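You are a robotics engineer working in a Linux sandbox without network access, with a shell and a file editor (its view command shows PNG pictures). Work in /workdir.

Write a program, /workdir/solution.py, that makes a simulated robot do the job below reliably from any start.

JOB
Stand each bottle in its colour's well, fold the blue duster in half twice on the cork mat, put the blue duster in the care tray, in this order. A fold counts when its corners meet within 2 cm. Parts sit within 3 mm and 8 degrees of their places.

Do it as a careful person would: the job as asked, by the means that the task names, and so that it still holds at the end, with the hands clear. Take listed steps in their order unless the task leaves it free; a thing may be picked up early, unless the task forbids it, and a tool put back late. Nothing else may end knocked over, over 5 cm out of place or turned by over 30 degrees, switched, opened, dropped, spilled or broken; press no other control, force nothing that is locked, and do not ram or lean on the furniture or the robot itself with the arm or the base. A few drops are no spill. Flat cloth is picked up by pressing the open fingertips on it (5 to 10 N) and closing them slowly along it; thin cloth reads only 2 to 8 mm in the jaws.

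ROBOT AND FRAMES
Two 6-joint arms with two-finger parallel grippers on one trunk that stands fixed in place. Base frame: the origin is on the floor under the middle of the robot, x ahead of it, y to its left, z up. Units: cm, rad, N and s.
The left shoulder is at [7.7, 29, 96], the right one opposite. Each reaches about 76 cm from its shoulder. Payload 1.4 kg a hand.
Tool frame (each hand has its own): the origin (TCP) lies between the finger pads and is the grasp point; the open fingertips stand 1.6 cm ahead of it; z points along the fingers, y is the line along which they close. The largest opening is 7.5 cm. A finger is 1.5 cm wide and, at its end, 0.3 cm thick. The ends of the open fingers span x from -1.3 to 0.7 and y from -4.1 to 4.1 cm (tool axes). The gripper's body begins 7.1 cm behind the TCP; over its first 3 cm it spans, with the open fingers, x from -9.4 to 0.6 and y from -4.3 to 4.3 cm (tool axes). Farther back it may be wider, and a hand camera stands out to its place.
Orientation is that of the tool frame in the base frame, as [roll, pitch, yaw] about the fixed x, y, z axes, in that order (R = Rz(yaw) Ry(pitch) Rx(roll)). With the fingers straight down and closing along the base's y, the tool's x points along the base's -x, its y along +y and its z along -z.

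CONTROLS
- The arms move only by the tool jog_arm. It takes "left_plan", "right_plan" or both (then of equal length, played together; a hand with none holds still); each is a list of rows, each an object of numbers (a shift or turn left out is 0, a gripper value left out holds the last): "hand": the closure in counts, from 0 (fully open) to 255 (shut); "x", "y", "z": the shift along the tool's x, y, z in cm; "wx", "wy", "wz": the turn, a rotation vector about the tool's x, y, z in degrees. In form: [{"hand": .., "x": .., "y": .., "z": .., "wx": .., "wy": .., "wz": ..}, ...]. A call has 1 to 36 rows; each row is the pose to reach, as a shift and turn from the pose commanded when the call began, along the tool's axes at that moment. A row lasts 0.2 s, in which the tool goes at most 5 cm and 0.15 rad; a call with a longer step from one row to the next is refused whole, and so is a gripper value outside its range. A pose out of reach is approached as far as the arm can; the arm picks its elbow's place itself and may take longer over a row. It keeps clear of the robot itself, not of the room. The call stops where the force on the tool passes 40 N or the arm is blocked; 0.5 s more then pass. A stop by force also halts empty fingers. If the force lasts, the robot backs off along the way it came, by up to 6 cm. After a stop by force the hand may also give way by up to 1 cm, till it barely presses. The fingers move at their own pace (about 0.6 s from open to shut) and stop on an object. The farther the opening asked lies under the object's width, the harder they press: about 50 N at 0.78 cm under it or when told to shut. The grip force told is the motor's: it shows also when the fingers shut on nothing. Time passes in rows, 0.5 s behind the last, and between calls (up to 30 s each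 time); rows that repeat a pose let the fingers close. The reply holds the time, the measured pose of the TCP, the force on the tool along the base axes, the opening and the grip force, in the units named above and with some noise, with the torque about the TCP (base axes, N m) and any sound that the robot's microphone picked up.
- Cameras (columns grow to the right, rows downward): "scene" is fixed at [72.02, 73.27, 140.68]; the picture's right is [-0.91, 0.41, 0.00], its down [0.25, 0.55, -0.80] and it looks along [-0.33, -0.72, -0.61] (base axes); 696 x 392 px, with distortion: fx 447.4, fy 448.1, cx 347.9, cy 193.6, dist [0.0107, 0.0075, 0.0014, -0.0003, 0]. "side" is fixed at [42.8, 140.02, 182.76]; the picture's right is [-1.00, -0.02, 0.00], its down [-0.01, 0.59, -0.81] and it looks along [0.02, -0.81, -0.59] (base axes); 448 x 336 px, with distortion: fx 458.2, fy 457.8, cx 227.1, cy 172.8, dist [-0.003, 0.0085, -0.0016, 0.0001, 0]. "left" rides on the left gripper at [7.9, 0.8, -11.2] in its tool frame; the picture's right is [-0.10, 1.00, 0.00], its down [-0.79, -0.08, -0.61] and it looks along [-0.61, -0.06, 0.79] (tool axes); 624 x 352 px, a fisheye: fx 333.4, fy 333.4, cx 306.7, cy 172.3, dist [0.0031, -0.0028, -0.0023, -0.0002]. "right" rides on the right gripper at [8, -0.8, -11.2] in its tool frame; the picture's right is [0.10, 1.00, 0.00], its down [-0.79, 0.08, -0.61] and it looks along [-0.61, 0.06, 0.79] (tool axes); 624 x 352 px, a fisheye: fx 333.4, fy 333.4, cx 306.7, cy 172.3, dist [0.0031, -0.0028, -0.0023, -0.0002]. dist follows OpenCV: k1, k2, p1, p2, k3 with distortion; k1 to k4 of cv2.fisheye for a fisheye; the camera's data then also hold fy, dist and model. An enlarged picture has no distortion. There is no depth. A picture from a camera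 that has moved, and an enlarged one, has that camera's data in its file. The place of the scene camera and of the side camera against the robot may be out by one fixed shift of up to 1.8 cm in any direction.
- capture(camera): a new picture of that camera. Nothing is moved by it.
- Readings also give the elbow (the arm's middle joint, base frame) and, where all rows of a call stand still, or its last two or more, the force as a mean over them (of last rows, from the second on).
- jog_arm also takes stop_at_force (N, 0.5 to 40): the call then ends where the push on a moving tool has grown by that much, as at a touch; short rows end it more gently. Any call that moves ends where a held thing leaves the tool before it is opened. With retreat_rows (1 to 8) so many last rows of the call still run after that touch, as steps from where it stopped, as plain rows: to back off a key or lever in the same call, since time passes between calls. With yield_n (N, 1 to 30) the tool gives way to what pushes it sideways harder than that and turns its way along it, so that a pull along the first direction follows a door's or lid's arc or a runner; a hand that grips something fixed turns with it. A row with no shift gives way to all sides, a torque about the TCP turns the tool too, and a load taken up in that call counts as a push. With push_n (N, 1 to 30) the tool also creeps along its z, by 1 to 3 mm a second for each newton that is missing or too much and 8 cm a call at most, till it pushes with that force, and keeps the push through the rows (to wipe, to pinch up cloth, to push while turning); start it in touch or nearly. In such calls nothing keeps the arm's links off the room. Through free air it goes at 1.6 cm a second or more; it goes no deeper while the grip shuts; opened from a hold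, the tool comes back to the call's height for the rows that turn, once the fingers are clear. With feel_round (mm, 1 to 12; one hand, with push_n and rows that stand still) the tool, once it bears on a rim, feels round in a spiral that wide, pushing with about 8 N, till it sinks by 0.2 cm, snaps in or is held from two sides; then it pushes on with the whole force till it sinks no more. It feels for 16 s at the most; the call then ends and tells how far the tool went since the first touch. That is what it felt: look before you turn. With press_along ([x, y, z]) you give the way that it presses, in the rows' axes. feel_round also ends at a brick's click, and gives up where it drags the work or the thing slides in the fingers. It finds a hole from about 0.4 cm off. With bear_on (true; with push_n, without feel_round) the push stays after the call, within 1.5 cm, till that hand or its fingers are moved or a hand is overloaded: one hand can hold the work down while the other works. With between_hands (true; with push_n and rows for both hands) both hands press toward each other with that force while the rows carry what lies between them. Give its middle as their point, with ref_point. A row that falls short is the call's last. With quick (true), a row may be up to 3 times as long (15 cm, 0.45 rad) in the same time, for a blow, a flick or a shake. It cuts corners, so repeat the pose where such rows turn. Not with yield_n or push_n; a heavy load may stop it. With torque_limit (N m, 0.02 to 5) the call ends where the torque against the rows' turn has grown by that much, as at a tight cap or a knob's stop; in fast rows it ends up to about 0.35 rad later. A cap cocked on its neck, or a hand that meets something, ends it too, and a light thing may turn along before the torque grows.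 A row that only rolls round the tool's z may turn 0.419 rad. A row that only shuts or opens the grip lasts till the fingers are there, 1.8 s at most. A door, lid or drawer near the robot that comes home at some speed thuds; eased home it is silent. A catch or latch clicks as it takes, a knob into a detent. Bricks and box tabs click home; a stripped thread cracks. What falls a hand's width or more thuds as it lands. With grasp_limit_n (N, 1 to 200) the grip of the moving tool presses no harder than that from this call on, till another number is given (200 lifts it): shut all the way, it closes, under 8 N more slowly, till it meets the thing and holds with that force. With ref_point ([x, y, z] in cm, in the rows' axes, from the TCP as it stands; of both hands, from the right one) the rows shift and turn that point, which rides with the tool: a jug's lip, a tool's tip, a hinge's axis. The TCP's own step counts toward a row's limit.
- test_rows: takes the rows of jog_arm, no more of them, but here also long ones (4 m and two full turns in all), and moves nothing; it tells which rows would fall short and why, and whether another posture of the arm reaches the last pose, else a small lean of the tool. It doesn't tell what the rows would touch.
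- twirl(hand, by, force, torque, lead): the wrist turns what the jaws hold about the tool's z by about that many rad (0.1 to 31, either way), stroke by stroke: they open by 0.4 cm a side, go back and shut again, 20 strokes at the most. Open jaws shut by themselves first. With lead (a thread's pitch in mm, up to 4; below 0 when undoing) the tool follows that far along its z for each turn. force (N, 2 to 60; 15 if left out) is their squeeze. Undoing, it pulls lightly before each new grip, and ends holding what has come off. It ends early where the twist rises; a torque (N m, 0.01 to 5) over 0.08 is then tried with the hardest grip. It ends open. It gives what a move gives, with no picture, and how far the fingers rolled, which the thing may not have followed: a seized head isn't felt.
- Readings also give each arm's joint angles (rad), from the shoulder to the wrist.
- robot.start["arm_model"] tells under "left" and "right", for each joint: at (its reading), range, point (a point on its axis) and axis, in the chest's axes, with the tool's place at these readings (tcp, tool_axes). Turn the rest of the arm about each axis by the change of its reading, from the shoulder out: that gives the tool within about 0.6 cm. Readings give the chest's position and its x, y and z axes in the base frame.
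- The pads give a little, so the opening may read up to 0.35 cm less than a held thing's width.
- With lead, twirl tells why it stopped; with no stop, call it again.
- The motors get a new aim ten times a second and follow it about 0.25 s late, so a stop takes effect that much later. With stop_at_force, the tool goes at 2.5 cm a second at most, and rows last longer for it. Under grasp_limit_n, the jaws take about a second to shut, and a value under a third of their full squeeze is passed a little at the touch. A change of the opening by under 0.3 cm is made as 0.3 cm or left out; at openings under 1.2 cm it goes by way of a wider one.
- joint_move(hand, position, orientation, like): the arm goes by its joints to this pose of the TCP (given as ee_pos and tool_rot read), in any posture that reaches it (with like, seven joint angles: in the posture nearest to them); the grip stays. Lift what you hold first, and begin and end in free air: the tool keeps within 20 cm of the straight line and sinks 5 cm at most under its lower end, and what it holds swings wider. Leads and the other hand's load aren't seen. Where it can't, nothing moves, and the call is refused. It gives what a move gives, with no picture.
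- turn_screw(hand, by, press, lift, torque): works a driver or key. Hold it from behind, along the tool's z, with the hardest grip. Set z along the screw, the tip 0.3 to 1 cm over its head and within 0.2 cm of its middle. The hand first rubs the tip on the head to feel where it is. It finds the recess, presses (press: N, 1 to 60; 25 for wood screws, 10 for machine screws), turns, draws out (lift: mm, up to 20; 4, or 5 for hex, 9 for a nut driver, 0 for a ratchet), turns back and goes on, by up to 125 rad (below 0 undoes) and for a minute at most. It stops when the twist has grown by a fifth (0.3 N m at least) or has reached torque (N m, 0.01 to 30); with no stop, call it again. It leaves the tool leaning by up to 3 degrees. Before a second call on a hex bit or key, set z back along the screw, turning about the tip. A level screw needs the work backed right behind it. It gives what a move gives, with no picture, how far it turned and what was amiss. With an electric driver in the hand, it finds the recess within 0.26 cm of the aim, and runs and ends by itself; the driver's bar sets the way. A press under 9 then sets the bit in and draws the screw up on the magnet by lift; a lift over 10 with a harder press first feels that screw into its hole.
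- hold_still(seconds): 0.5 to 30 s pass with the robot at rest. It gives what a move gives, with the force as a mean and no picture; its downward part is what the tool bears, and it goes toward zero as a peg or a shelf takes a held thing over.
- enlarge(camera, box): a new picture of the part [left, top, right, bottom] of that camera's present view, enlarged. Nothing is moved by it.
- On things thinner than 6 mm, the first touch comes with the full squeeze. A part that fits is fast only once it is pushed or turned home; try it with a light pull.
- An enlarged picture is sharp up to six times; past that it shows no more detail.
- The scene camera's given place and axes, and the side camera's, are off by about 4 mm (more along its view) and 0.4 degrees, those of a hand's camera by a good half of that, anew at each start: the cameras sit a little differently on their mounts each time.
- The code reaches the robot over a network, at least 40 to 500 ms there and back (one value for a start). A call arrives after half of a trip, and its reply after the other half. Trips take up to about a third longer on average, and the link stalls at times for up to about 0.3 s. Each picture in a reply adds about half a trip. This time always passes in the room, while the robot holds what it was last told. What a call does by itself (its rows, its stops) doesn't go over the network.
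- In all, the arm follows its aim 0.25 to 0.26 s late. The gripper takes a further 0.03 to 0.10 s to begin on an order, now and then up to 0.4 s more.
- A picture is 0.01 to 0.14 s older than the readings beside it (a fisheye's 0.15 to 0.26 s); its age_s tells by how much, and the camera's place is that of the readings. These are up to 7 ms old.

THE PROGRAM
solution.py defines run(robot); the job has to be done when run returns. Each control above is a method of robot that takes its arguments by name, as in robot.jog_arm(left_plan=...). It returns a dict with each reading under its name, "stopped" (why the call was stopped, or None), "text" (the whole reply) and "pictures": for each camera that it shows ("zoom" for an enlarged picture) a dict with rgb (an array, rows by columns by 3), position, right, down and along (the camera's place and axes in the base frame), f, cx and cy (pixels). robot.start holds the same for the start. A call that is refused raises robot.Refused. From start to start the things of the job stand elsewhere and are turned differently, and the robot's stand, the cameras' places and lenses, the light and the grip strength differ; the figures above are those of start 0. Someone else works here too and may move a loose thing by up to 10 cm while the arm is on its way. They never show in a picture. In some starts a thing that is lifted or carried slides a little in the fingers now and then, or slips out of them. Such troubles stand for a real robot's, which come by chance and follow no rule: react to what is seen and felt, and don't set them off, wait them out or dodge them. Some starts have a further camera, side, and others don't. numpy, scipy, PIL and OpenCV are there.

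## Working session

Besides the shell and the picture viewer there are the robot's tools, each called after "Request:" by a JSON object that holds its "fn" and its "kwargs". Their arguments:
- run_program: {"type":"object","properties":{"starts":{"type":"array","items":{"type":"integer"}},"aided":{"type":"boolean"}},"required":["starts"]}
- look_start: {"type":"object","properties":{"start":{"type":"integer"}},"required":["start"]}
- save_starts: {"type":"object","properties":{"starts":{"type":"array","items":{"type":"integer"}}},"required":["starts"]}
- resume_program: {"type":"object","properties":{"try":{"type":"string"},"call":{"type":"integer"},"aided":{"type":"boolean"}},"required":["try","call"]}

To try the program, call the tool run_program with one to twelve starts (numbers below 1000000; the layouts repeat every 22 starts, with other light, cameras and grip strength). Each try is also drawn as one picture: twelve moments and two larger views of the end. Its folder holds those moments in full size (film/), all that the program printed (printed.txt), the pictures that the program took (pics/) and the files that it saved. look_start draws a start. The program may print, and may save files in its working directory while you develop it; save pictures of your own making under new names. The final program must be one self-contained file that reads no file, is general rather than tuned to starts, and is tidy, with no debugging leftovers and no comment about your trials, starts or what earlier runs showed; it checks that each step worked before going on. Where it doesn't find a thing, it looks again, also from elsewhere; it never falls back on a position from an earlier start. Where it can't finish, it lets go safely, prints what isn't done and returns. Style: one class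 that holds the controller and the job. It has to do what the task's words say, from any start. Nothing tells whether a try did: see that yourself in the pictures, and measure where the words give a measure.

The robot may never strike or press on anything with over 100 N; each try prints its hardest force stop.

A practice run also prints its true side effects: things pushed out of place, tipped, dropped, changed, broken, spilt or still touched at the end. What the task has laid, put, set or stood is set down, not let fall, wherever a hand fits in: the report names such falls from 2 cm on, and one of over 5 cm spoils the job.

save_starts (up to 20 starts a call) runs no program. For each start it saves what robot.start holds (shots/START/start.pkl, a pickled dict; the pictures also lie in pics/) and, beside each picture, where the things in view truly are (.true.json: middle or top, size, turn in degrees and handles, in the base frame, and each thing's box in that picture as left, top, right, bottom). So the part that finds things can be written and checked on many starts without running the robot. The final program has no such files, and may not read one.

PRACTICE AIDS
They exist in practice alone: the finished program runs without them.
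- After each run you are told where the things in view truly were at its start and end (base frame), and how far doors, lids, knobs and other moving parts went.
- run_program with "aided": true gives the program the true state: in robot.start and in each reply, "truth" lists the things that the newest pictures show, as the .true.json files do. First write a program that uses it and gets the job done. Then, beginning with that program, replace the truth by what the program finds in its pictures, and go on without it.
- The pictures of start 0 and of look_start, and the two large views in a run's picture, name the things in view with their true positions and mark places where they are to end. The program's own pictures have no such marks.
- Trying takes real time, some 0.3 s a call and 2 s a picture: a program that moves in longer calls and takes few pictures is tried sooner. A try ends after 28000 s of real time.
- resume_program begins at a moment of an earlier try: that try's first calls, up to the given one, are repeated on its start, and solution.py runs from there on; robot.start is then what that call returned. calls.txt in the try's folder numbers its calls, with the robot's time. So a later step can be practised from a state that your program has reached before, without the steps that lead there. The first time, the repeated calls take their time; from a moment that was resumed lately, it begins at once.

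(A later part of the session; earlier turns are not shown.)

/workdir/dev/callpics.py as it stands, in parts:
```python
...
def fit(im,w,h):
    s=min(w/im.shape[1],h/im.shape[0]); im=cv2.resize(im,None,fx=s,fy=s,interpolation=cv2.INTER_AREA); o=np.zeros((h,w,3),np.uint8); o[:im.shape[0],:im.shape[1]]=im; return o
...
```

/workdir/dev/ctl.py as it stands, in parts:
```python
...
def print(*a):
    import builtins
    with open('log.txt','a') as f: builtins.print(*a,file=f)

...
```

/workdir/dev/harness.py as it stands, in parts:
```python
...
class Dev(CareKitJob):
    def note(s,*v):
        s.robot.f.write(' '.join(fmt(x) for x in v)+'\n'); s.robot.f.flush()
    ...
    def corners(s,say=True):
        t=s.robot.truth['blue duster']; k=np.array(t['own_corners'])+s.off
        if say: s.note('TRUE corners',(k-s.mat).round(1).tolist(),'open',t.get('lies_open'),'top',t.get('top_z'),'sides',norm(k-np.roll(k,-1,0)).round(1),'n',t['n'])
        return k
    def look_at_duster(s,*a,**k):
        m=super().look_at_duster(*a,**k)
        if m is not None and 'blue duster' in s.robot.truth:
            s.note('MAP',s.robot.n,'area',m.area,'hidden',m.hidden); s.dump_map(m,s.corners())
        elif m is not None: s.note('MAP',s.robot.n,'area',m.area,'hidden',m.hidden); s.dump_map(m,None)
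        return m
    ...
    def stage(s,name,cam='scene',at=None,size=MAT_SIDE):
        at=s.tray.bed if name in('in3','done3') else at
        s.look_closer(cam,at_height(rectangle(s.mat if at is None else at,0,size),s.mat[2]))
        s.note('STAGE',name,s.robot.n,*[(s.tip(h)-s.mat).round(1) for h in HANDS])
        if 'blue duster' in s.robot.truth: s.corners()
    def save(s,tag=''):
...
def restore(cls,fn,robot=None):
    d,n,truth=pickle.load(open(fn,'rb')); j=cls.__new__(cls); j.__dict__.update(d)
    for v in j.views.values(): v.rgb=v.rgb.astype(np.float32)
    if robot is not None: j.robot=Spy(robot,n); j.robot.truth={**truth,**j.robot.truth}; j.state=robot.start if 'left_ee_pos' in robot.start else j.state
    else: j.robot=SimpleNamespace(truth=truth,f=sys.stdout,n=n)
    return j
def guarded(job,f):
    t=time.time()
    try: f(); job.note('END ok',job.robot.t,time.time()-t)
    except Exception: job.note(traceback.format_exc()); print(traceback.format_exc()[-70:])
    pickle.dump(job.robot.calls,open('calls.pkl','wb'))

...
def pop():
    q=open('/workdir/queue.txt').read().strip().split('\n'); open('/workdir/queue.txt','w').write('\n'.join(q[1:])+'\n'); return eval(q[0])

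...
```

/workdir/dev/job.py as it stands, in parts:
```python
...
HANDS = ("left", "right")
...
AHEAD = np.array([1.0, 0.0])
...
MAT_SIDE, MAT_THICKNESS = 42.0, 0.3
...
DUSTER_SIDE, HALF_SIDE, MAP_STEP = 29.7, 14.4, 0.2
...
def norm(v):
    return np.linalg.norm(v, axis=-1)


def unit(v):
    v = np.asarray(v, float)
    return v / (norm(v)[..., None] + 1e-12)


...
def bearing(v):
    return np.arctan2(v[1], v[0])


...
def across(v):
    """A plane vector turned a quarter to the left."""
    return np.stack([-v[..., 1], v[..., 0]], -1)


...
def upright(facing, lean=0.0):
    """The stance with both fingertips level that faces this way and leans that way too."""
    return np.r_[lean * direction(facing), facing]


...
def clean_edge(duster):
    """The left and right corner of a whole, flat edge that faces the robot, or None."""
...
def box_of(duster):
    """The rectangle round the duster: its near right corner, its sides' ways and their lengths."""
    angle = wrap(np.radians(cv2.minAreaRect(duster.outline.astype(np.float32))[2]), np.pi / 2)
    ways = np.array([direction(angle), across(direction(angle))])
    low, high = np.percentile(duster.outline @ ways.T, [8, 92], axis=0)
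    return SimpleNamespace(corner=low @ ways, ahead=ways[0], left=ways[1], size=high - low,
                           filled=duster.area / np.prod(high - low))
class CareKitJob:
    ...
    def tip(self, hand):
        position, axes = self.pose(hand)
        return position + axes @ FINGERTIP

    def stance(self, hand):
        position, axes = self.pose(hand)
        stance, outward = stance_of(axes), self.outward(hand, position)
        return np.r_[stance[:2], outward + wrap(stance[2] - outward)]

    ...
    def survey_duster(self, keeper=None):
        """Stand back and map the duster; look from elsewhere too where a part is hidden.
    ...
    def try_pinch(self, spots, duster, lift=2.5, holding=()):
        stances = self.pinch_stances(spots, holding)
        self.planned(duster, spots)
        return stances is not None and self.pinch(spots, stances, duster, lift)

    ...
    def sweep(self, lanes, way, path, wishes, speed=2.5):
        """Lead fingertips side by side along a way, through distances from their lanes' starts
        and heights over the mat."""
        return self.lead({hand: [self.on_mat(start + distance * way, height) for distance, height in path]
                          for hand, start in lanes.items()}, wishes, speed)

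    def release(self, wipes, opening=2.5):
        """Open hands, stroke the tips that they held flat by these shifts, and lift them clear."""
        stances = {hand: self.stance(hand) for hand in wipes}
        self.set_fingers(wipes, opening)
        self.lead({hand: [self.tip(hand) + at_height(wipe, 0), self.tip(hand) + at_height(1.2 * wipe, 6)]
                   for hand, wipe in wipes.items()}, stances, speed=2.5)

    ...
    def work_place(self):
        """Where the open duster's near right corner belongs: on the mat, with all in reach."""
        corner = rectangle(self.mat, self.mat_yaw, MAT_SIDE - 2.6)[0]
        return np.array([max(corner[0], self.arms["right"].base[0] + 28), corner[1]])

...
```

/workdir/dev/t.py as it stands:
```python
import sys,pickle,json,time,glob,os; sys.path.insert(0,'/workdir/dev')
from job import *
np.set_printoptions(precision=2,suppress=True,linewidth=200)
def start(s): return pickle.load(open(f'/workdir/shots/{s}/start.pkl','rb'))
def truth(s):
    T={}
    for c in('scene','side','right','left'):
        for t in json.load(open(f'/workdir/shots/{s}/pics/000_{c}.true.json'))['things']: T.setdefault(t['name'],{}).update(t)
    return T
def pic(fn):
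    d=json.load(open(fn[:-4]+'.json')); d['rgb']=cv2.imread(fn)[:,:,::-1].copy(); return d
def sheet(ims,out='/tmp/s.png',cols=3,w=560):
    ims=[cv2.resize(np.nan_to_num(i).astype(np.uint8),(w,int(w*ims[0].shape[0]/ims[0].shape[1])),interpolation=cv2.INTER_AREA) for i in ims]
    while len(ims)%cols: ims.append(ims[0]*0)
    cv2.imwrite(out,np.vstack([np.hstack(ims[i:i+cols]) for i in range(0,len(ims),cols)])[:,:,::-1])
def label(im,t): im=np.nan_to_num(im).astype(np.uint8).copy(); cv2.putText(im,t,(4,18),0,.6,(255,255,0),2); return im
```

View /tmp/s.png

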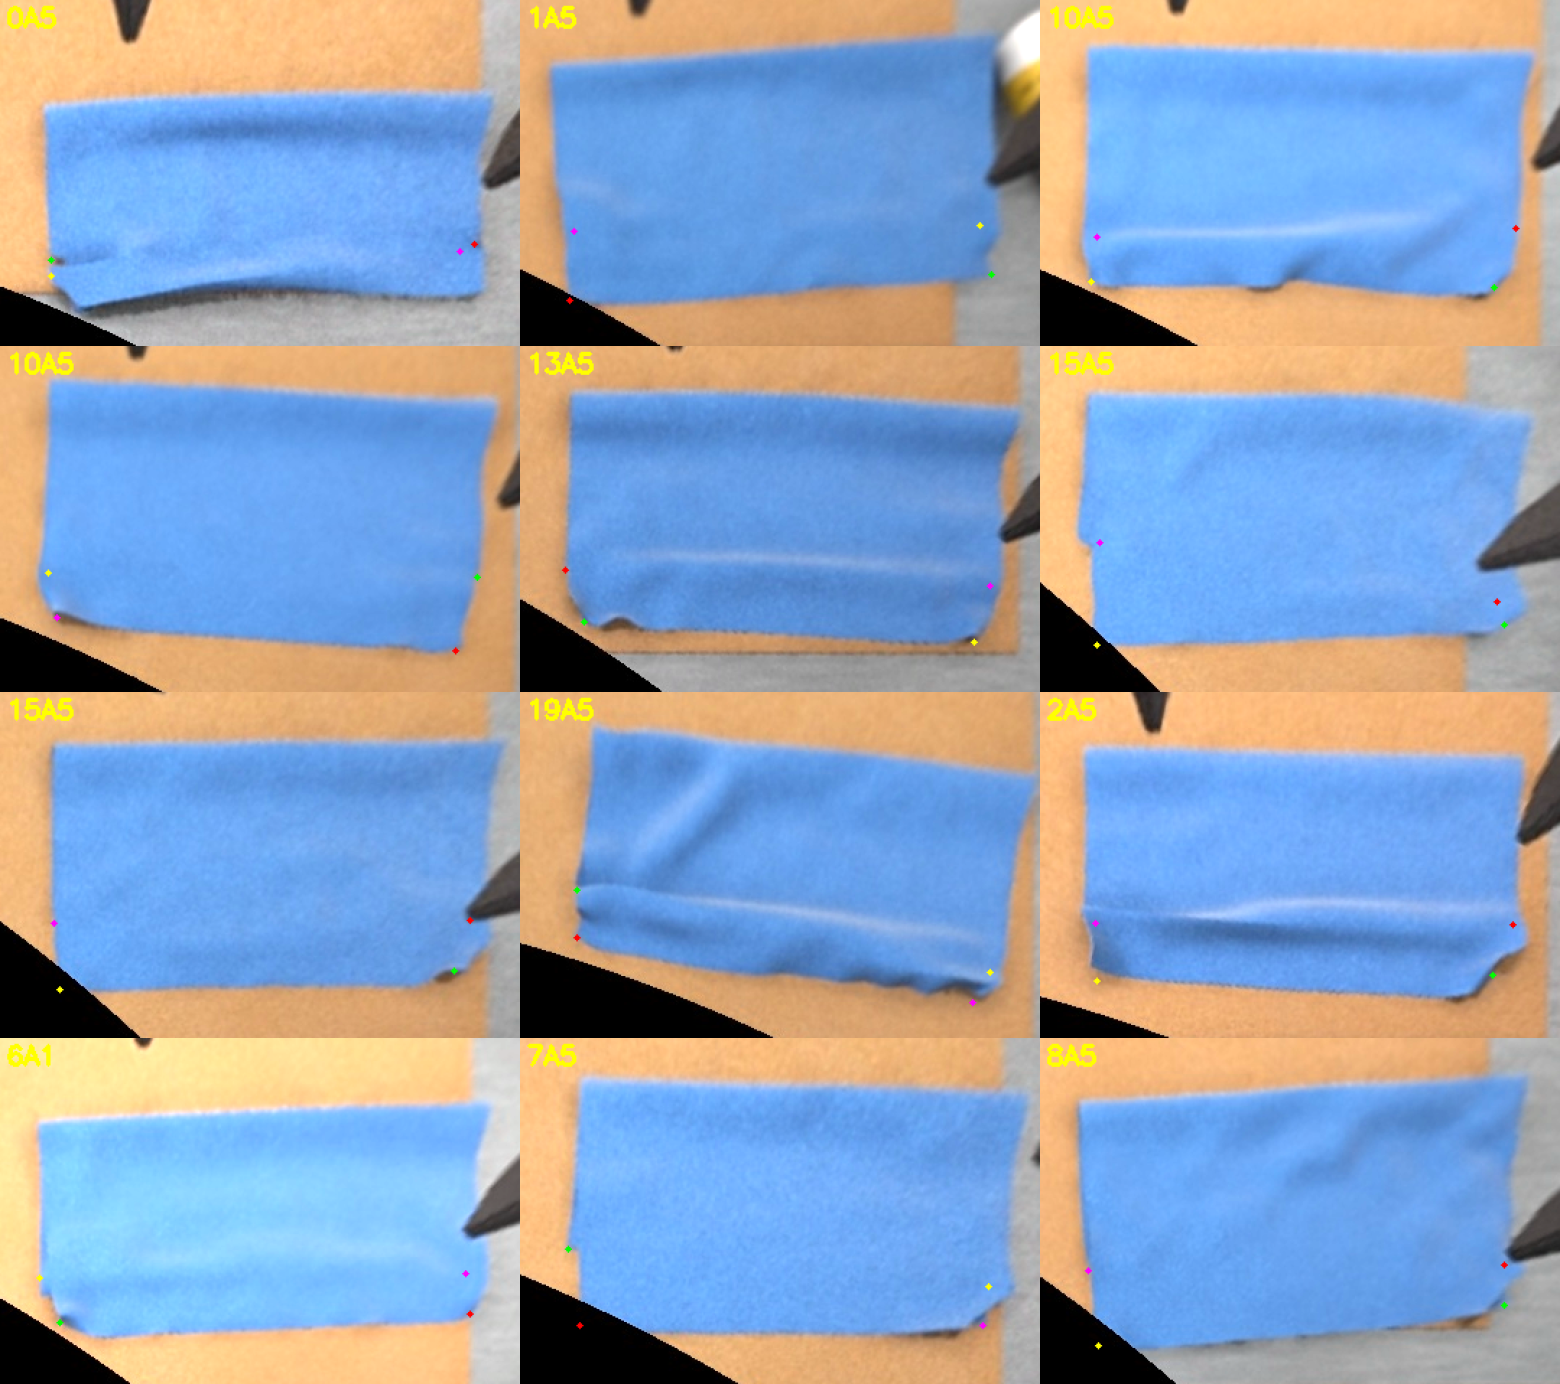

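```bash
cd /workdir; grep -h "CHECKPOINT\|BOX" runs/053_start1/log.txt runs/053_start11/log.txt; ls runs/053_*/ck*.pkl | tr '\n' ' '; cat dev/exp.py; grep -h "^pressed\|^tip off" runs/055_start9/log.txt | tail -24
```

```text
BOX 0 None [-9.88 -9.5 ] -37.87 [10.91 19.08] 0.84
BOX 0 right [-25.98 -13.59] -34.63 [24.56 15.9 ] 0.74
BOX 0 left [-16.46 -10.42] -15.42 [26.23 29.11] 0.94
CHECKPOINT 117 
BOX 1 None [-16.51 -20.21] 0.90 [13.48 29.37] 1.01
CHECKPOINT 144 
BOX 2 None [-17.26  -5.56] 2.91 [14.23 14.39] 0.96
CHECKPOINT 175 
BOX 0 None [ -5.  -13.6] 0.00 [10.4 19. ] 0.80
BOX 0 left [-10.83   3.87] -43.03 [27.47 23.64] 0.77
BOX 0 right [-16.99 -15.21] -7.50 [24.46 29.34] 0.98
CHECKPOINT 128 
BOX 0 None [-16.91 -22.8 ] 5.83 [29.46 29.55] 1.00
CHECKPOINT 154 
BOX 1 None [-18.15 -19.18] -1.59 [14.36 30.27] 0.99
CHECKPOINT 181 
BOX 2 None [-18.3   -4.13] -7.12 [15.08 15.21] 0.99
CHECKPOINT 212 
runs/053_start0/ck219.pkl runs/053_start1/ck117.pkl runs/053_start1/ck144.pkl runs/053_start1/ck175.pkl runs/053_start11/ck128.pkl runs/053_start11/ck154.pkl runs/053_start11/ck181.pkl runs/053_start11/ck212.pkl runs/053_start2/ck134.pkl runs/053_start2/ck160.pkl runs/053_start3/ck175.pkl runs/053_start3/ck201.pkl runs/053_start3/ck227.pkl runs/053_start3/ck253.pkl runs/053_start3/ck279.pkl runs/053_start4/ck139.pkl runs/053_start4/ck165.pkl runs/053_start7/ck116.pkl runs/053_start7/ck142.pkl runs/053_start7/ck168.pkl runs/053_start7/ck194.pkl runs/053_start7/ck220.pkl runs/053_start7/ck246.pkl runs/053_start7/ck272.pkl runs/053_start7/ck298.pkl from t import *
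import re
from callpics import fit
rows=[];
for r in sys.argv[1].split(','):
    d=glob.glob(f'/workdir/runs/{r}*')[0]; print('==',d[-11:])
    for l in open(d+'/log.txt'):
        if re.match('VARIANT|GRIP|HUNG|STAGE|TRUE|EXP',l): print(l.strip()[:190])
        elif 'STOP' in l or 'SHORT' in l: print(l.split()[0],l[max(l.find('STOP'),l.find('SHORT')):][:110].strip())
    fs=[f for f in sorted(glob.glob(d+'/pics/*.png'),key=lambda f:int(os.path.basename(f).split('_')[0])) if not os.path.basename(f).startswith('000')]
    rows.append([(d[-11:-7],f) for f in fs])
sel=None if sys.argv[2]=='all' else [int(k) for k in sys.argv[2].split(',')]; cols=int(sys.argv[3]) if len(sys.argv)>3 else len(sel); w=1600//cols
print([os.path.basename(f) for _,f in rows[0]])
sheet([label(fit(np.clip(pic(r[k][1])['rgb']*1.3,0,255).astype(np.uint8),w,int(w*.62)),r[k][0]) for r in rows for k in (sel or range(len(r)))],cols=cols,w=w)
tip off left [-0.04  0.05  0.84] [-0.01  0.    0.88]
pressed left [-0.3   0.56 -0.19]
tip off right [ 0.09 -0.02  0.94] [ 0.   -0.   -0.85]
pressed right [-0.12 -0.12  0.36]
tip off left [-0.01  0.04  0.89] [-0.   -0.    0.94]
pressed left [-0.02  0.39 -0.12]
tip off right [-0.05 -0.1   0.9 ] [ 0.   -0.   -0.59]
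pressed right [ 0.18 -0.27  0.32]
tip off left [-0.1  -0.04  0.86] [-0.01  0.    0.96]
pressed left [-0.08  0.43 -0.12]
tip off right [-0.05  0.03  0.89] [-0.   -0.   -0.55]
pressed right [0.03 0.18 0.29]
tip off left [-0.09  0.04  0.85] [ 0.04 -0.03 -0.59]
pressed left [ 0.12 -0.19  0.02]
tip off right [0.05 0.02 0.98] [0.03 0.03 0.76]
pressed right [-0.34  0.51  0.53]
tip off left [ 0.08 -0.01  0.96] [ 0.03 -0.03 -0.79]
pressed left [ 0.75  0.07 -0.26]
tip off right [-0.    0.1   0.89] [-0.02 -0.01  0.31]
pressed right [0.46 0.91 0.4 ]
tip off right [0.39 0.1  1.2 ] [ 0.79 -0.23 -0.31]
pressed right [ 1.58 -1.1   0.85]
tip off left [-0.07  0.07  0.71] [0.34 0.09 0.25]
pressed left [-0.03  1.07 -0.06]
```

```bash
cd /workdir; cat src/40_bottles.py
```

```text
    # ------------------------------------------------------------ bottles and wells

    def search_well(self, colour, views, centre, half, step):
        """The best match of a coloured ring at the tray's height, and how much of it shows."""
        grid = at_height(plane_grid(centre, half + 4, step), self.bench + TRAY_HEIGHT)
        radius = norm(plane_grid(np.zeros(2), 4, step))
        ring = (radius > RING_RADII[0]) & (radius < RING_RADII[1])
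        around = ~ring & (radius > 1.2) & (radius < 3.6)
        template = (ring / ring.sum() - around / around.sum()).astype(np.float32)
        scores = [cv2.filter2D(shows_colour(sample(view.rgb, project(view, grid)), colour)
                               .astype(np.float32), -1, template) for view in views]
        best = np.argmax(sum(np.maximum(score, 0) for score in scores))
        return grid.reshape(-1, 3)[best], max(score.flat[best] for score in scores)

    def find_well(self, colour, views):
        """Look for a well's ring and note its place. Tells whether it was seen."""
        place, score = self.search_well(colour, views, self.mat - [0, 20, 0], 45, 0.25)
        if score > 0.25:
            self.wells[colour] = self.search_well(colour, views, place, 0.5, 0.05)[0]
        return score > 0.25

    def search_fallen(self, colour, views):
        """The foot and the axis of the best match of a lying bottle, and its scores."""
        grid = at_height(plane_grid(self.mat - [0, 20, 0], 45, 0.3), self.bench + 3)
        shares = sum(shows_colour(sample(view.rgb, project(view, grid)), colour) * 1.0 for view in views)
        label = self.ground(grid.reshape(-1, 3)[ndimage.uniform_filter(shares, 11).argmax()])
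        matches = []
        for axis in at_height(direction(np.arange(0, 2 * np.pi, 0.15)).T, 0):
            feet = at_height(plane_grid(label - np.mean(LABEL_SPAN) * axis, 3, 0.3), label[2] + BOTTLE_RADIUS)
            matches.append((*match_bottle(colour, views, feet, axis), axis))
        return max(matches, key=lambda match: match[1].sum())

    def find_bottle(self, colour, views):
        """Look for a bottle and note where it stands or lies. Tells whether it was seen."""
        feet = at_height(plane_grid(self.mat - [0, 20, 0], 42, 0.3), self.bench + TRAY_FLOOR / 2)
        foot, scores = match_bottle(colour, views, feet, UP)
        self.lying.pop(colour, None)
        if colour in self.dropped:
            end, lying_scores, axis = self.search_fallen(colour, views)
            self.note("fallen?", scores, lying_scores, foot, end, axis)
            if lying_scores.sum() > scores.sum() and lying_scores.max() > 0.45:
                end, axis, _ = fit_rims(colour, views, bottle_rim, end, axis, [0.6, 0.6, 0.2, 0.08])
                self.lying[colour] = end, unit(axis * [1, 1, 0])
                self.bottles.pop(colour, None)
                return True
        if scores.max() > 0.45:
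            foot = at_height(foot, self.bench + TRAY_FLOOR) if colour in self.seated else self.ground(foot)
            self.bottles[colour] = fit_rims(colour, views, bottle_rim, foot, UP, [0.6, 0.6, 0.2, 1e-3])[0]
        return scores.max() > 0.45

    def find_tray(self, views):
        """Find the wells, by their rings or the bottles in them, and from these the tray.

        Tells whether all were seen."""
        for colour in COLOURS:
            if not (self.find_bottle if colour in self.seated else self.find_well)(colour, views):
                return False
            if colour in self.seated:
                self.wells[colour] = at_height(self.bottles[colour], self.bench + TRAY_HEIGHT)
        rings = np.array(list(self.wells.values()))[:, :2]
        middle = rings.mean(0)
        if norm(rings - middle).max() > 9:
            return False
        away = across(np.linalg.svd(rings - middle)[2][0])
        away *= np.sign(away @ middle)
        self.tray = SimpleNamespace(middle=middle - WELLS_FROM_TRAY_MIDDLE * away,
                                    bed=middle - WELLS_FROM_TRAY_BED * away, yaw=bearing(away))
        return True

    def find_kit(self, views, held=None):
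        """Find the tray and the bottles. Tells whether all were seen."""
        loose = [colour for colour in COLOURS if colour not in self.seated and colour != held]
        return self.find_tray(views) and all(self.find_bottle(colour, views) for colour in loose)

    def seek_kit(self):
        """Look for bottles and tray, from more and more places till all are found."""
        for heading in (None, 0.3, -0.1, 0.7):
            if heading is not None:
                self.travel({"right": self.lookout("right", heading)}, FULL_OPENING)
            if norm(self.views["right"].tool[0] - self.reading("right")[0]) > 0.5:
                self.look("right")
            if self.find_kit([*map(self.look, self.fixed), self.views["right"]]):
                return
        raise Unfinished("a bottle or its well was not found")

    def room(self, pose, opening, colour):
        """Least gap between the right hand and all but one bottle, less for want of reach."""
        gap = self.clearance(*self.body("right", pose, opening), ignore=colour)
        return min(gap, 1.5) + 20 * min(self.margin("right", pose) - 0.12, 0)

    def best_hold(self, colour, foot, tilt):
        """The roomiest pose of this lean round a bottle standing at `foot`, and its merit."""
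        point, options = foot + BOTTLE_GRASP_HEIGHT * UP, []
        for aside in (0, 0.2, -0.2, 0.4, -0.4, 0.65, -0.65, 1.0, -1.0):
            axes = tool_axes(self.outward("right", point) + aside, tilt)
            places = point, point + CARRY_HEIGHT * UP, point - STAND_OFF * axes[:, 2]
            room = min(self.room((place, axes), BOTTLE_OPENING, colour) for place in places)
            options.append((room - 0.5 * abs(aside), (point, axes)))
        return max(options, key=lambda option: option[0])

    def plan_bottle(self, colour):
        """The best lean to take a bottle and to stand it in its well, and its merit."""
        feet = self.bottles[colour], at_height(self.wells[colour], self.bench + TRAY_FLOOR)
        steepest = FLATTEST_HOLD if self.past_rim(feet[0]) > 0 else 1.1
        return max((min(self.best_hold(colour, foot, tilt)[0] for foot in feet) - 0.4 * abs(tilt - 0.45)
                    - 0.5 * (tilt > FLATTEST_HOLD), tilt) for tilt in np.arange(0.05, steepest, 0.1))

    def take_bottle(self, colour, tilt):
        """Come up to a bottle, look again, and grip it. Tells whether it is held."""
        point, axes = self.best_hold(colour, self.bottles[colour], tilt)[1]
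        self.travel({"right": (point - STAND_OFF * axes[:, 2], axes)}, BOTTLE_OPENING)
        expected, view = self.bottles[colour], self.look("right")
        self.find_bottle(colour, [view])
        found = self.bottles.get(colour, expected)
        if found is expected or norm(found - expected) > 1.5:
            self.stand_back(colour)
            return False
        point = self.ground(found) + BOTTLE_GRASP_HEIGHT * UP
        if self.move({"right": [(point, axes)]}, speed=2.5) is None:
            self.settle({"right": (point, axes)}, 0.25)
            self.set_fingers(["right"], 0, grasp_limit_n=BOTTLE_GRIP)
            if self.holds_bottle():
                del self.bottles[colour]
                up = self.pose("right")[1][2]
                self.grip = -BOTTLE_GRASP_HEIGHT * up, up
                return True
        self.let_go_of_bottle()
        self.stand_back(colour)
        return False

    def stand_back(self, colour):
        """After a mishap with a bottle, go where the hand's camera overlooks the tray."""
        self.dropped.add(colour)
        self.travel({"right": self.overlook("right", self.tray.middle)}, FULL_OPENING)

    def holds_bottle(self):
        return abs(self.opening("right") - 2 * BOTTLE_RADIUS) < 0.6

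    def let_go_of_bottle(self, opening=BOTTLE_OPENING - 0.5):
        self.set_fingers(["right"], opening)
        self.shift("right", -STAND_OFF * self.pose("right")[1][:, 2])

    def past_rim(self, place):
        """How far a place is inside the tray's bed (above 0) or outside the tray (below 0)."""
        axes = turn(UP * self.tray.yaw)[:2, :2]
        inside = BED_SIDE / 2 - abs((place[:2] - self.tray.bed) @ axes).max()
        return max(inside, 0) - norm(np.maximum(abs((place[:2] - self.tray.middle) @ axes) - TRAY_SIZE / 2, 0))

    def watch_bottle(self, colour):
        """Note how the held bottle sits in the fingers, as its foot and its axis in tool axes."""
        view, (position, axes), fits = self.look("right"), self.pose("right"), []
        for slide in (0, 1.5, 3.0, 4.5):
            fits.append(fit_rims(colour, [view], bottle_rim,
                                 position + axes @ (self.grip[0] - slide * self.grip[1]),
                                 axes @ self.grip[1], [0.5, 0.5, 0.7, 0.06]))
            if fits[-1][2] > 0.7:
                break
        foot, axis, share = max(fits, key=lambda fit: fit[2])
        self.grip = (foot - position) @ axes, axis @ axes
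        self.note("held", self.grip[0], axis, [fit[2] for fit in fits], self.slide())

    def slide(self):
        """How far the held bottle has slid down in the fingers."""
        return -self.grip[0] @ self.grip[1] - BOTTLE_GRASP_HEIGHT

    def bottle_path(self, goal):
        """Poses that take the held bottle to this one, round what stands in the way."""
        position, axes = self.pose("right")
        start, spin = at_height(position, goal[0][2]), turn_vector(axes.T @ goal[1])
        vias = at_height(plane_grid((start + goal[0]) / 2, 12, 4), start[2]).reshape(-1, 3)
        ways = [[via] for via in sorted(vias, key=lambda p: norm(p - start) + norm(p - goal[0]))]
        for way in ways + [[place + BOTTLE_HEIGHT * UP for place in (start, goal[0])]]:
            places = np.array([start, *way, goal[0]])
            parts = np.r_[0, np.cumsum(norm(np.diff(places, axis=0)))] + 1e-6
            path = [(np.array([np.interp(part, parts, values) for values in places.T]),
                     axes @ turn(spin * part / parts[-1]))
                    for part in np.linspace(0, parts[-1], int(parts[-1] / 2.1) + 2)]
            if all(self.clearance(pose[0][None] - 2 * UP, BOTTLE_RADIUS) > 1.2
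                   and self.room(pose, 2 * BOTTLE_RADIUS, None) > 0.3 for pose in path[2:-1]):
                break
        return path

    def carry_bottle(self, colour, goal):
        """Take the held bottle to a pose, low over the bench. Wherever it could catch on the tray,
        go in short legs and look before each whether it has slid. Tells whether it is still held."""
        path = self.bottle_path(goal)
        risky = [abs(self.past_rim(position)) < BOTTLE_RADIUS + 1 for position, _ in path]
        stops = [0]
        for k in range(1, len(path)):
            if risky[k] and (len(stops) == 1 or k - stops[-1] > 1):
                stops.append(k)
        for first, last in zip(stops, stops[1:] + [len(path)]):
            before = self.slide()
            if first:
                self.watch_bottle(colour)
            leg = path[first - (first > 0 and self.slide() > before + 0.5):last]
            self.move({"right": [(position + self.slide() * UP, axes) for position, axes in leg]})
            if not self.holds_bottle():
                return False
        return True

    def sight_well(self, colour):
        """The middle of the well's ring in the last picture of the held bottle, or None."""
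        view, (position, axes) = self.views["right"], self.pose("right")
        girth = at_height(direction(np.arange(0, 2 * np.pi, 0.4)).T, 0) * (BOTTLE_RADIUS + 0.12)
        blank_out(view, np.array([position + axes @ (self.grip[0] + z * self.grip[1]) + girth
                                  for z in (0, CAP_SPAN[0])]))
        ring = self.search_well(colour, [view], self.wells[colour], 2.0, 0.1)[0]
        ring, _, share = fit_rims(colour, [view], ring_rim, ring, UP, [0.6, 0.6, 0.4, 1e-3])
        self.note("ring", ring, ring - self.wells[colour], share)
        return ring if share > 0.15 else None

    def lower_bottle(self, ring):
        """Lower the held bottle into the ring, and up again if it meets the rim. Tells if it's in."""
        axes, grip = self.pose("right")[1], self.grip
        lean = np.cross(axes @ grip[1], UP)
        axes = turn(unit(lean) * max(norm(lean) - 0.025, 0)) @ axes

        def step_to(height):
            self.move({"right": [(ring + height * UP - axes @ grip[0], axes)]}, speed=0.7)
            position, turned = self.pose("right")
            self.note("step", height, position + turned @ grip[0] - ring)
            return position + turned @ grip[0] - ring

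        off = step_to(1.4)
        for _ in range(6):
            if norm(off[:2]) < 0.15 and off[2] < 0.8 or norm(off[:2]) > 1:
                break
            off = step_to(max(min(off[2] - 0.4, 0.7), min(off[2], 0.3)))
        depth = TRAY_HEIGHT - TRAY_FLOOR
        if norm(off[:2]) < 0.5 and any(step_to(-1.0)[2] < -0.55 for _ in range(2)):
            if any(step_to(-depth - 0.1)[2] < 0.6 - depth for _ in range(2)):
                return True
        self.shift("right", (1.8 - off[2] + depth) * UP)
        return False

    def bring_bottle(self, colour, tilt, short):
        """Carry the held bottle to a place this far short of its well, and look at it there.

        Tells whether it is still held."""
        floor = at_height(self.wells[colour], self.bench + TRAY_FLOOR)
        point, axes = self.best_hold(colour, floor, tilt)[1]
        point = point + at_height(-short * direction(self.tray.yaw), CARRY_HEIGHT)
        if not self.carry_bottle(colour, (point, axes)):
            return False
        self.watch_bottle(colour)
        return True

    def seat_bottle(self, colour, tilt):
        """Carry the held bottle over the tray's floor, look whether the tray is still there, put
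        the bottle in its well and let go. Where that fails, the bottle has slid, or the hand lies
        too flat to see the well, stand it on the tray's floor to be taken anew."""
        for attempt in range(4):
            if not self.bring_bottle(colour, tilt, 12):
                break
            if tilt > FLATTEST_HOLD or self.slide() > 1.5 or attempt == 3:
                self.set_bottle_down()
                break
            self.find_kit([self.look(name) for name in self.fixed], colour)
            if not self.bring_bottle(colour, tilt, 0):
                break
            ring = self.sight_well(colour)
            if self.slide() <= 1.5 and ring is not None and self.lower_bottle(ring):
                self.let_go_of_bottle()
                foot, axis, share = fit_rims(colour, [self.look("right")], bottle_rim,
                                             self.ground(ring), UP, [0.5, 0.5, 0.7, 0.01])
                self.note("seated", foot - self.ground(ring), axis, share)
                if share > 0.3 and norm(foot - self.ground(ring)) < 1.2:
                    self.seated.add(colour)
                    self.dropped.discard(colour)
                return
            if not self.holds_bottle():
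                break
        self.let_go_of_bottle()
        self.stand_back(colour)

    def set_bottle_down(self):
        (position, axes), (foot, axis) = self.pose("right"), self.grip
        floor = self.ground(position + axes @ foot)
        axes = turn(np.cross(axes @ axis, UP)) @ axes
        for height in (1.2, -0.2):
            self.move({"right": [(floor + height * UP - axes @ foot, axes)]}, speed=1.0)

    def hold_on_cap(self, colour):
        """The roomiest pose of the fingers round the cap of a lying bottle."""
        foot, axis = self.lying[colour]
        cap, options = foot + CAP_MIDDLE * axis, []
        for tilt, aside, sign in itertools.product(np.arange(0, 0.95, 0.1), (0, 0.6, -0.6), (1, -1)):
            fingers = tool_axes(self.outward("right", cap) + aside, tilt)[:, 2]
            closing = sign * unit(np.cross(fingers, axis))
            axes = np.c_[np.cross(closing, fingers), closing, fingers]
            room = min(self.room((cap - back * fingers, axes), CAP_OPENING, None) for back in (3, STAND_OFF))
            options.append((room - tilt - 0.2 * abs(aside), (cap - 0.5 * fingers, axes)))
        return max(options, key=lambda option: option[0])[1]

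    def raise_bottle(self, colour):
        """Take a fallen bottle by its cap, lay it in the tray and tip it up onto its foot."""
        point, axes = self.hold_on_cap(colour)
        self.travel({"right": (point - STAND_OFF * axes[:, 2], axes)}, BOTTLE_OPENING)
        if self.find_bottle(colour, [self.look("right")]) and colour in self.lying:
            foot, axis = self.lying[colour]
            cap = foot + CAP_MIDDLE * axis
            if norm(cap - point) < 2.5:
                for back in (3.0, 0.5):
                    self.move({"right": [(cap - back * axes[:, 2], axes)]}, 2.0, CAP_OPENING)
                    self.settle({"right": (cap - back * axes[:, 2], axes)}, 0.25)
                self.set_fingers(["right"], 0, grasp_limit_n=BOTTLE_GRIP)
                if abs(self.opening("right") - 2 * CAP_RADIUS) < 0.6:
                    self.tip_bottle_up(axis)
                self.let_go_of_bottle(CAP_OPENING + 1)
        self.stand_back(colour)

    def tip_bottle_up(self, axis):
        """Carry a bottle that lies along this axis to the tray's floor. There, lift its cap in
        an arc about its foot, with a grip so light that it turns between the fingers."""
        start, axes = self.pose("right")
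        closing = unit(axes[:, 1] - axis * (axes[:, 1] @ axis))
        frame = np.c_[axis, closing, np.cross(axis, closing)]
        ahead = at_height(direction(self.tray.yaw), 0)
        axis = ahead * np.sign(frame[2, 2])
        axes = np.c_[axis, np.cross(UP, ahead), np.cross(axis, np.cross(UP, ahead))] @ frame.T @ axes
        heel = self.ground(self.tray.bed) - 3 * axis

        def held_at(angle, short=0.0):
            along, over = (turn(np.cross(axis, UP) * angle) @ way for way in (axis, UP))
            return heel + (CAP_MIDDLE - short) * along + BOTTLE_RADIUS * over - 0.5 * axes[:, 2], axes

        lift = (TRAY_HEIGHT + 1.5) * UP
        if not self.move({"right": [(start + lift, self.pose("right")[1]), (held_at(0)[0] + lift, axes),
                                    held_at(0.1)]}, speed=2.5):
            self.set_fingers(["right"], 0, grasp_limit_n=PIVOT_GRIP)
            self.move({"right": [held_at(angle, 0.3 * angle) for angle in np.linspace(0.2, np.pi / 2, 12)]},
                      speed=0.8)

    def stand_bottles(self):
        for _ in range(14):
            self.seek_kit()
            self.seated |= {colour for colour, foot in self.bottles.items()
                            if norm(foot[:2] - self.wells[colour][:2]) < 1.2}
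            if len(self.seated) == len(COLOURS):
                return
            if self.lying:
                self.raise_bottle(next(iter(self.lying)))
                continue
            plans = {colour: self.plan_bottle(colour) for colour in COLOURS if colour not in self.seated}
            colour = max(plans, key=lambda c: plans[c][0] - 0.02 * self.bottles[c][0])
            self.note("plans", plans)
            if self.take_bottle(colour, plans[colour][1]):
                self.seat_bottle(colour, plans[colour][1])
        raise Unfinished("a bottle could not be stood in its well")
```

```bash
cd /workdir; cat > dev/e2.py <<'E'
import sys; sys.path.insert(0,'/workdir/dev')
from harness import *
def ridge(place,closing,width=4.5,facing=None): return SimpleNamespace(anchor=place,inward=closing,width=width,facing=facing,slide=0.)
class X(Dev):
    def spread4(s,tag):
        k=s.corners(False); d=norm(k[:,None,:2]-k[None,:,:2])
        s.note('EXP',tag,(k-s.mat).round(1).tolist(),'pair d',np.sort(d[np.triu_indices(4,1)]).round(1))
    def pic(s,name,size=MAT_SIDE,at=None):
        s.stage(name,at=at,size=size); s.spread4(name)
    def true_flat(s):
        k=s.corners(False)[:,:2]; near=np.argsort(k[:,0])[:2]; l,r=sorted(near,key=lambda i:-k[i,1]); return k[l],k[r]
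    def fold1(s,duster,v):
        c=clean_edge(duster); s.note('EXP seen-true',*[c[h].place-t for h,t in zip(HANDS,s.true_flat())])
        along=unit(c['left'].place-c['right'].place); ahead=-across(along); sides=dict(zip(HANDS,(1,-1)))
        spots={h:ridge(c[h].place+ahead*v.get('mid',14.75)-sides[h]*along*v.get('inset',2),ahead,v.get('width',4.5),bearing(ahead)+v.get('face',(1,1))[sides[h]<0]*np.pi/2) for h in HANDS}
        if not s.try_pinch(spots,duster): s.note('EXP no pinch'); return
        s.pic('pinched')
        span=norm(s.tip('left')-s.tip('right')); right=s.work_place()+[0,(DUSTER_SIDE-span)/2]; lanes={'left':right+[0,span],'right':right}
        face={h:s.stance(h)[2]-bearing(ahead) for h in HANDS}; face={h:np.pi/2*np.sign(f) for h,f in face.items()}
        s.sweep(lanes,AHEAD,[(16,9),(17,17.5)],{h:upright(face[h]) for h in HANDS},3); s.pic('hung')
        s.sweep(lanes,AHEAD,[(15,14),(10,8),(5,4),(1,2.5)],{h:np.r_[v.get('lean',.5),0,face[h]] for h in HANDS},3); s.pic('drawn')
        s.release({h:-v.get('wipe',1.5)*AHEAD for h in HANDS},3.0); s.duster_place=s.work_place()+[7,15]
        d=s.survey_duster(); b=box_of(d); s.note('EXP box',b.size,b.filled); s.pic('fold1'); s.save(); return d
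    def fold2(s,duster,v):
        b=box_of(duster); centre=b.corner+b.ahead*(b.size[0]/2+v.get('dx',0))+b.left*b.size[1]/2
        if not s.try_pinch({'right':ridge(centre,b.left,v.get('width',5),bearing(b.ahead))},duster): s.note('EXP no pinch'); return
        s.pic('pinched'); lanes={'right':centre}
        s.sweep(lanes,b.left,[(1,9),(4,17.5)],{'right':upright(bearing(b.ahead))},3); s.pic('hung')
        s.sweep(lanes,b.left,[(2,14),(-3,8),(-8,4),(-12,2.8)],{'right':np.r_[v.get('lean',.5)*b.left,bearing(b.ahead)]},3); s.pic('drawn')
        s.release({'right':-1.5*b.left},3.0); s.duster_place=centre-5*b.left
        d=s.survey_duster(); b=box_of(d); s.note('EXP box',b.size,b.filled); s.pic('fold2'); s.save(); return d
def run(robot):
    ck,what,v=pop(); j=restore(X,'/workdir/runs/'+ck,robot)
    def f():
        d=j.look_at_duster(); j.spread4('begin')
        for w in what.split(','):
            d=getattr(j,w)(d,v)
            if d is None: break
    guarded(j,f)
E
cp dev/e2.py solution.py
cat > queue.txt <<'E'
('053_start11/ck154.pkl','fold1',{})
('053_start11/ck181.pkl','fold2',{})
E
```

```text
(no output)
```

Request:
{"fn": "resume_program", "kwargs": {"try": "053_start11", "call": 154, "aided": true}}

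```text
start 11: the program ran to its end; ended at 288 s after 25 calls; force stops 0; side effects: none; picture: runs/056_start11/film.png
truly, at the start (base frame, cm): polish bottle middle [67.3, -16.8, 79.4], turned 1.0 degrees; fret oil bottle middle [33.9, -12.4, 79.4], turned -151.0 degrees; cleaner bottle middle [40.3, -12.6, 79.4], turned -101.0 degrees; blue duster middle [54.0, 10.0, 76.6], its own corners [[58.5, 11.9, 74.4], [50.7, 18.8, 74.4], [58.8, 12.7, 80.2], [51.2, -2.8, 74.5]], 22% lying open; cork mat top [53.0, 12.5, 74.3], turned -90.0 degrees; care tray top [44.0, -30.0, 74.6], turned -90.0 degrees; care tray middle [47.0, -30.0, 75.5], turned -90.0 degrees
truly, at the end (base frame, cm): polish bottle middle [58.5, -22.7, 80.0], turned -60.0 degrees; fret oil bottle middle [58.6, -30.0, 80.0], turned 179.0 degrees; cleaner bottle middle [58.6, -37.5, 80.0], turned -150.0 degrees; blue duster middle [41.1, 8.4, 74.6], its own corners [[47.9, 23.0, 75.5], [47.4, 21.7, 74.4], [47.6, -6.2, 74.4], [46.8, -5.2, 75.8]], 50% lying open; cork mat top [53.0, 12.5, 74.3], turned -90.0 degrees; care tray top [44.0, -30.0, 74.6], turned -90.0 degrees; care tray middle [47.0, -30.0, 75.5], turned -90.0 degrees; yellow plug middle [37.2, 45.2, 74.6], turned 90.0 degrees; red plug middle [42.0, 44.2, 74.6], turned 90.0 degrees
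```

Request:
{"fn": "resume_program", "kwargs": {"try": "053_start11", "call": 181, "aided": true}}

```text
start 11: the program ran to its end; ended at 323 s after 22 calls; force stops 0; side effects: none; picture: runs/057_start11/film.png
truly, at the start (base frame, cm): polish bottle middle [67.3, -16.8, 79.4], turned 1.0 degrees; fret oil bottle middle [33.9, -12.4, 79.4], turned -151.0 degrees; cleaner bottle middle [40.3, -12.6, 79.4], turned -101.0 degrees; blue duster middle [54.0, 10.0, 76.6], its own corners [[58.5, 11.9, 74.4], [50.7, 18.8, 74.4], [58.8, 12.7, 80.2], [51.2, -2.8, 74.5]], 22% lying open; cork mat top [53.0, 12.5, 74.3], turned -90.0 degrees; care tray top [44.0, -30.0, 74.6], turned -90.0 degrees; care tray middle [47.0, -30.0, 75.5], turned -90.0 degrees
truly, at the end (base frame, cm): polish bottle middle [58.5, -22.7, 80.0], turned -60.0 degrees; fret oil bottle middle [58.6, -30.0, 80.0], turned 179.0 degrees; cleaner bottle middle [58.6, -37.5, 80.0], turned -150.0 degrees; blue duster middle [43.6, 5.4, 75.8], its own corners [[46.2, 18.4, 74.4], [38.6, 10.4, 76.2], [37.7, 5.5, 74.4], [47.9, 4.4, 74.4]], 29% lying open; cork mat top [53.0, 12.5, 74.3], turned -90.0 degrees; care tray top [44.0, -30.0, 74.6], turned -90.0 degrees; care tray middle [47.0, -30.0, 75.5], turned -90.0 degrees; yellow plug middle [37.2, 45.2, 74.6], turned 90.0 degrees; red plug middle [42.0, 44.2, 74.6], turned 90.0 degrees
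```

```bash
cd /workdir; cat > dev/ex.py <<'E'
from t import *
import re
from callpics import fit
ims=[]
for r in sys.argv[1].split(','):
    d=glob.glob(f'/workdir/runs/{r}*')[0]; print('==',d[-11:]); L=open(d+'/log.txt').read().split('\n')
    fs=[f for f in sorted(glob.glob(d+'/pics/*.png'),key=lambda f:int(os.path.basename(f).split('_')[0])) if not os.path.basename(f).startswith('000')]
    pics=[i for i,l in enumerate(L) if re.match(r'  #\d+ (enlarge|capture)',l)]; fs=fs[-len(pics):]
    for i,l in enumerate(L):
        if re.match('VARIANT|GRIP|HUNG|EXP|PINCH|pressed|stances|Trace|\w*Error',l): print(l.strip()[:170])
        elif 'STOP' in l or 'SHORT' in l: print(l.split()[0],l[max(l.find('STOP'),l.find('SHORT')):][:110].strip())
        if l.startswith('STAGE') and (len(sys.argv)<4 or l.split()[1] in sys.argv[3].split(',')): ims.append((d.split('/')[-1][:3]+' '+l.split()[1],fs[pics.index(max(p for p in pics if p<i))]))
cols=int(sys.argv[2]); w=1600//cols
sheet([label(fit(np.clip(pic(f)['rgb']*1.3,0,255).astype(np.uint8),w,int(w*.62)),t) for t,f in ims],cols=cols,w=w)
E
python3 dev/ex.py 056,057 4
```

```text
== 056_start11
EXP begin ((9.80, 9.40, 0.10), (-19.20, 5.90, 0.90), (-17.00, -22.20, 0.90), (11.30, -18.90, 0.90)) pair d [28.2 28.3 28.5 29.2 39.3 41.4]
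EXP seen-true [-0.27 -0.17] [ 0.33 -0.87]
stances {left: [-0. -0. 96.], right: [-0.  2. 96.]} 0.00 95.55 95.55
pressed left [ 0.05 -0.34  0.16]
#165 STOP stopped in row 12 (right hand): the held thing left the tool; the commanded pose is now the measured one
pressed right [0.39 0.1  0.23]
PINCH True left w0.18 right w0.22
EXP pinched ((7.20, 9.20, 0.10), (-16.60, 6.20, 0.90), (-14.10, -21.90, 1.10), (8.90, -19.20, 0.90)) pair d [23.2 24.  28.2 28.5 36.  37.7]
EXP hung ((-2.50, 10.30, 4.70), (-3.70, 9.50, 5.20), (-2.10, -17.90, 4.20), (0.70, -17.90, 5.50)) pair d [ 1.4  2.8 27.4 27.8 28.2 28.4]
EXP drawn ((-5.10, 10.60, 1.20), (-5.60, 9.20, 0.10), (-5.40, -18.70, 0.10), (-6.20, -17.70, 1.50)) pair d [ 1.3  1.5 26.9 27.9 28.3 29.3]
EXP box [14.69 29.59] 0.99
EXP fold1 ((-5.10, 10.50, 1.20), (-5.60, 9.20, 0.10), (-5.40, -18.70, 0.10), (-6.20, -17.70, 1.50)) pair d [ 1.3  1.4 26.9 27.9 28.2 29.2]
== 057_start11
EXP begin ((-16.10, 10.80, 0.10), (-16.00, 10.30, 0.90), (-18.00, -18.20, 1.90), (-16.80, -17.70, 1.00)) pair d [ 0.5  1.3 28.  28.5 28.6 29.1]
stances {right: [14. -0. -2.]} 0.00 -2.39
pressed right [0.22 0.2  0.02]
PINCH True right w0.18
EXP pinched ((-16.00, 10.80, 0.10), (-16.10, 8.80, 1.30), (-18.40, -16.80, 1.10), (-16.70, -17.10, 1.10)) pair d [ 1.7  2.  25.7 25.9 27.7 27.9]
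EXP hung ((-7.60, 8.00, 0.10), (-15.40, 2.30, 3.50), (-17.00, -2.60, 3.50), (-5.10, -7.30, 1.00)) pair d [ 5.2  9.7 12.8 14.1 14.2 15.5]
EXP drawn ((-6.80, 5.80, 0.10), (-14.30, -2.10, 1.90), (-15.30, -7.00, 0.10), (-5.10, -8.10, 0.10)) pair d [ 5.  10.3 10.9 11.  14.  15.4]
EXP box [14.22 22.55] 0.82
EXP fold2 ((-6.80, 5.90, 0.10), (-14.40, -2.10, 1.90), (-15.30, -7.00, 0.10), (-5.10, -8.10, 0.10)) pair d [ 5.  10.3 11.  11.1 14.1 15.4]/workdir/dev/ex.py:10: SyntaxWarning: invalid escape sequence '\w'
  if re.match('VARIANT|GRIP|HUNG|EXP|PINCH|pressed|stances|Trace|\w*Error',l): print(l.strip()[:170])
```

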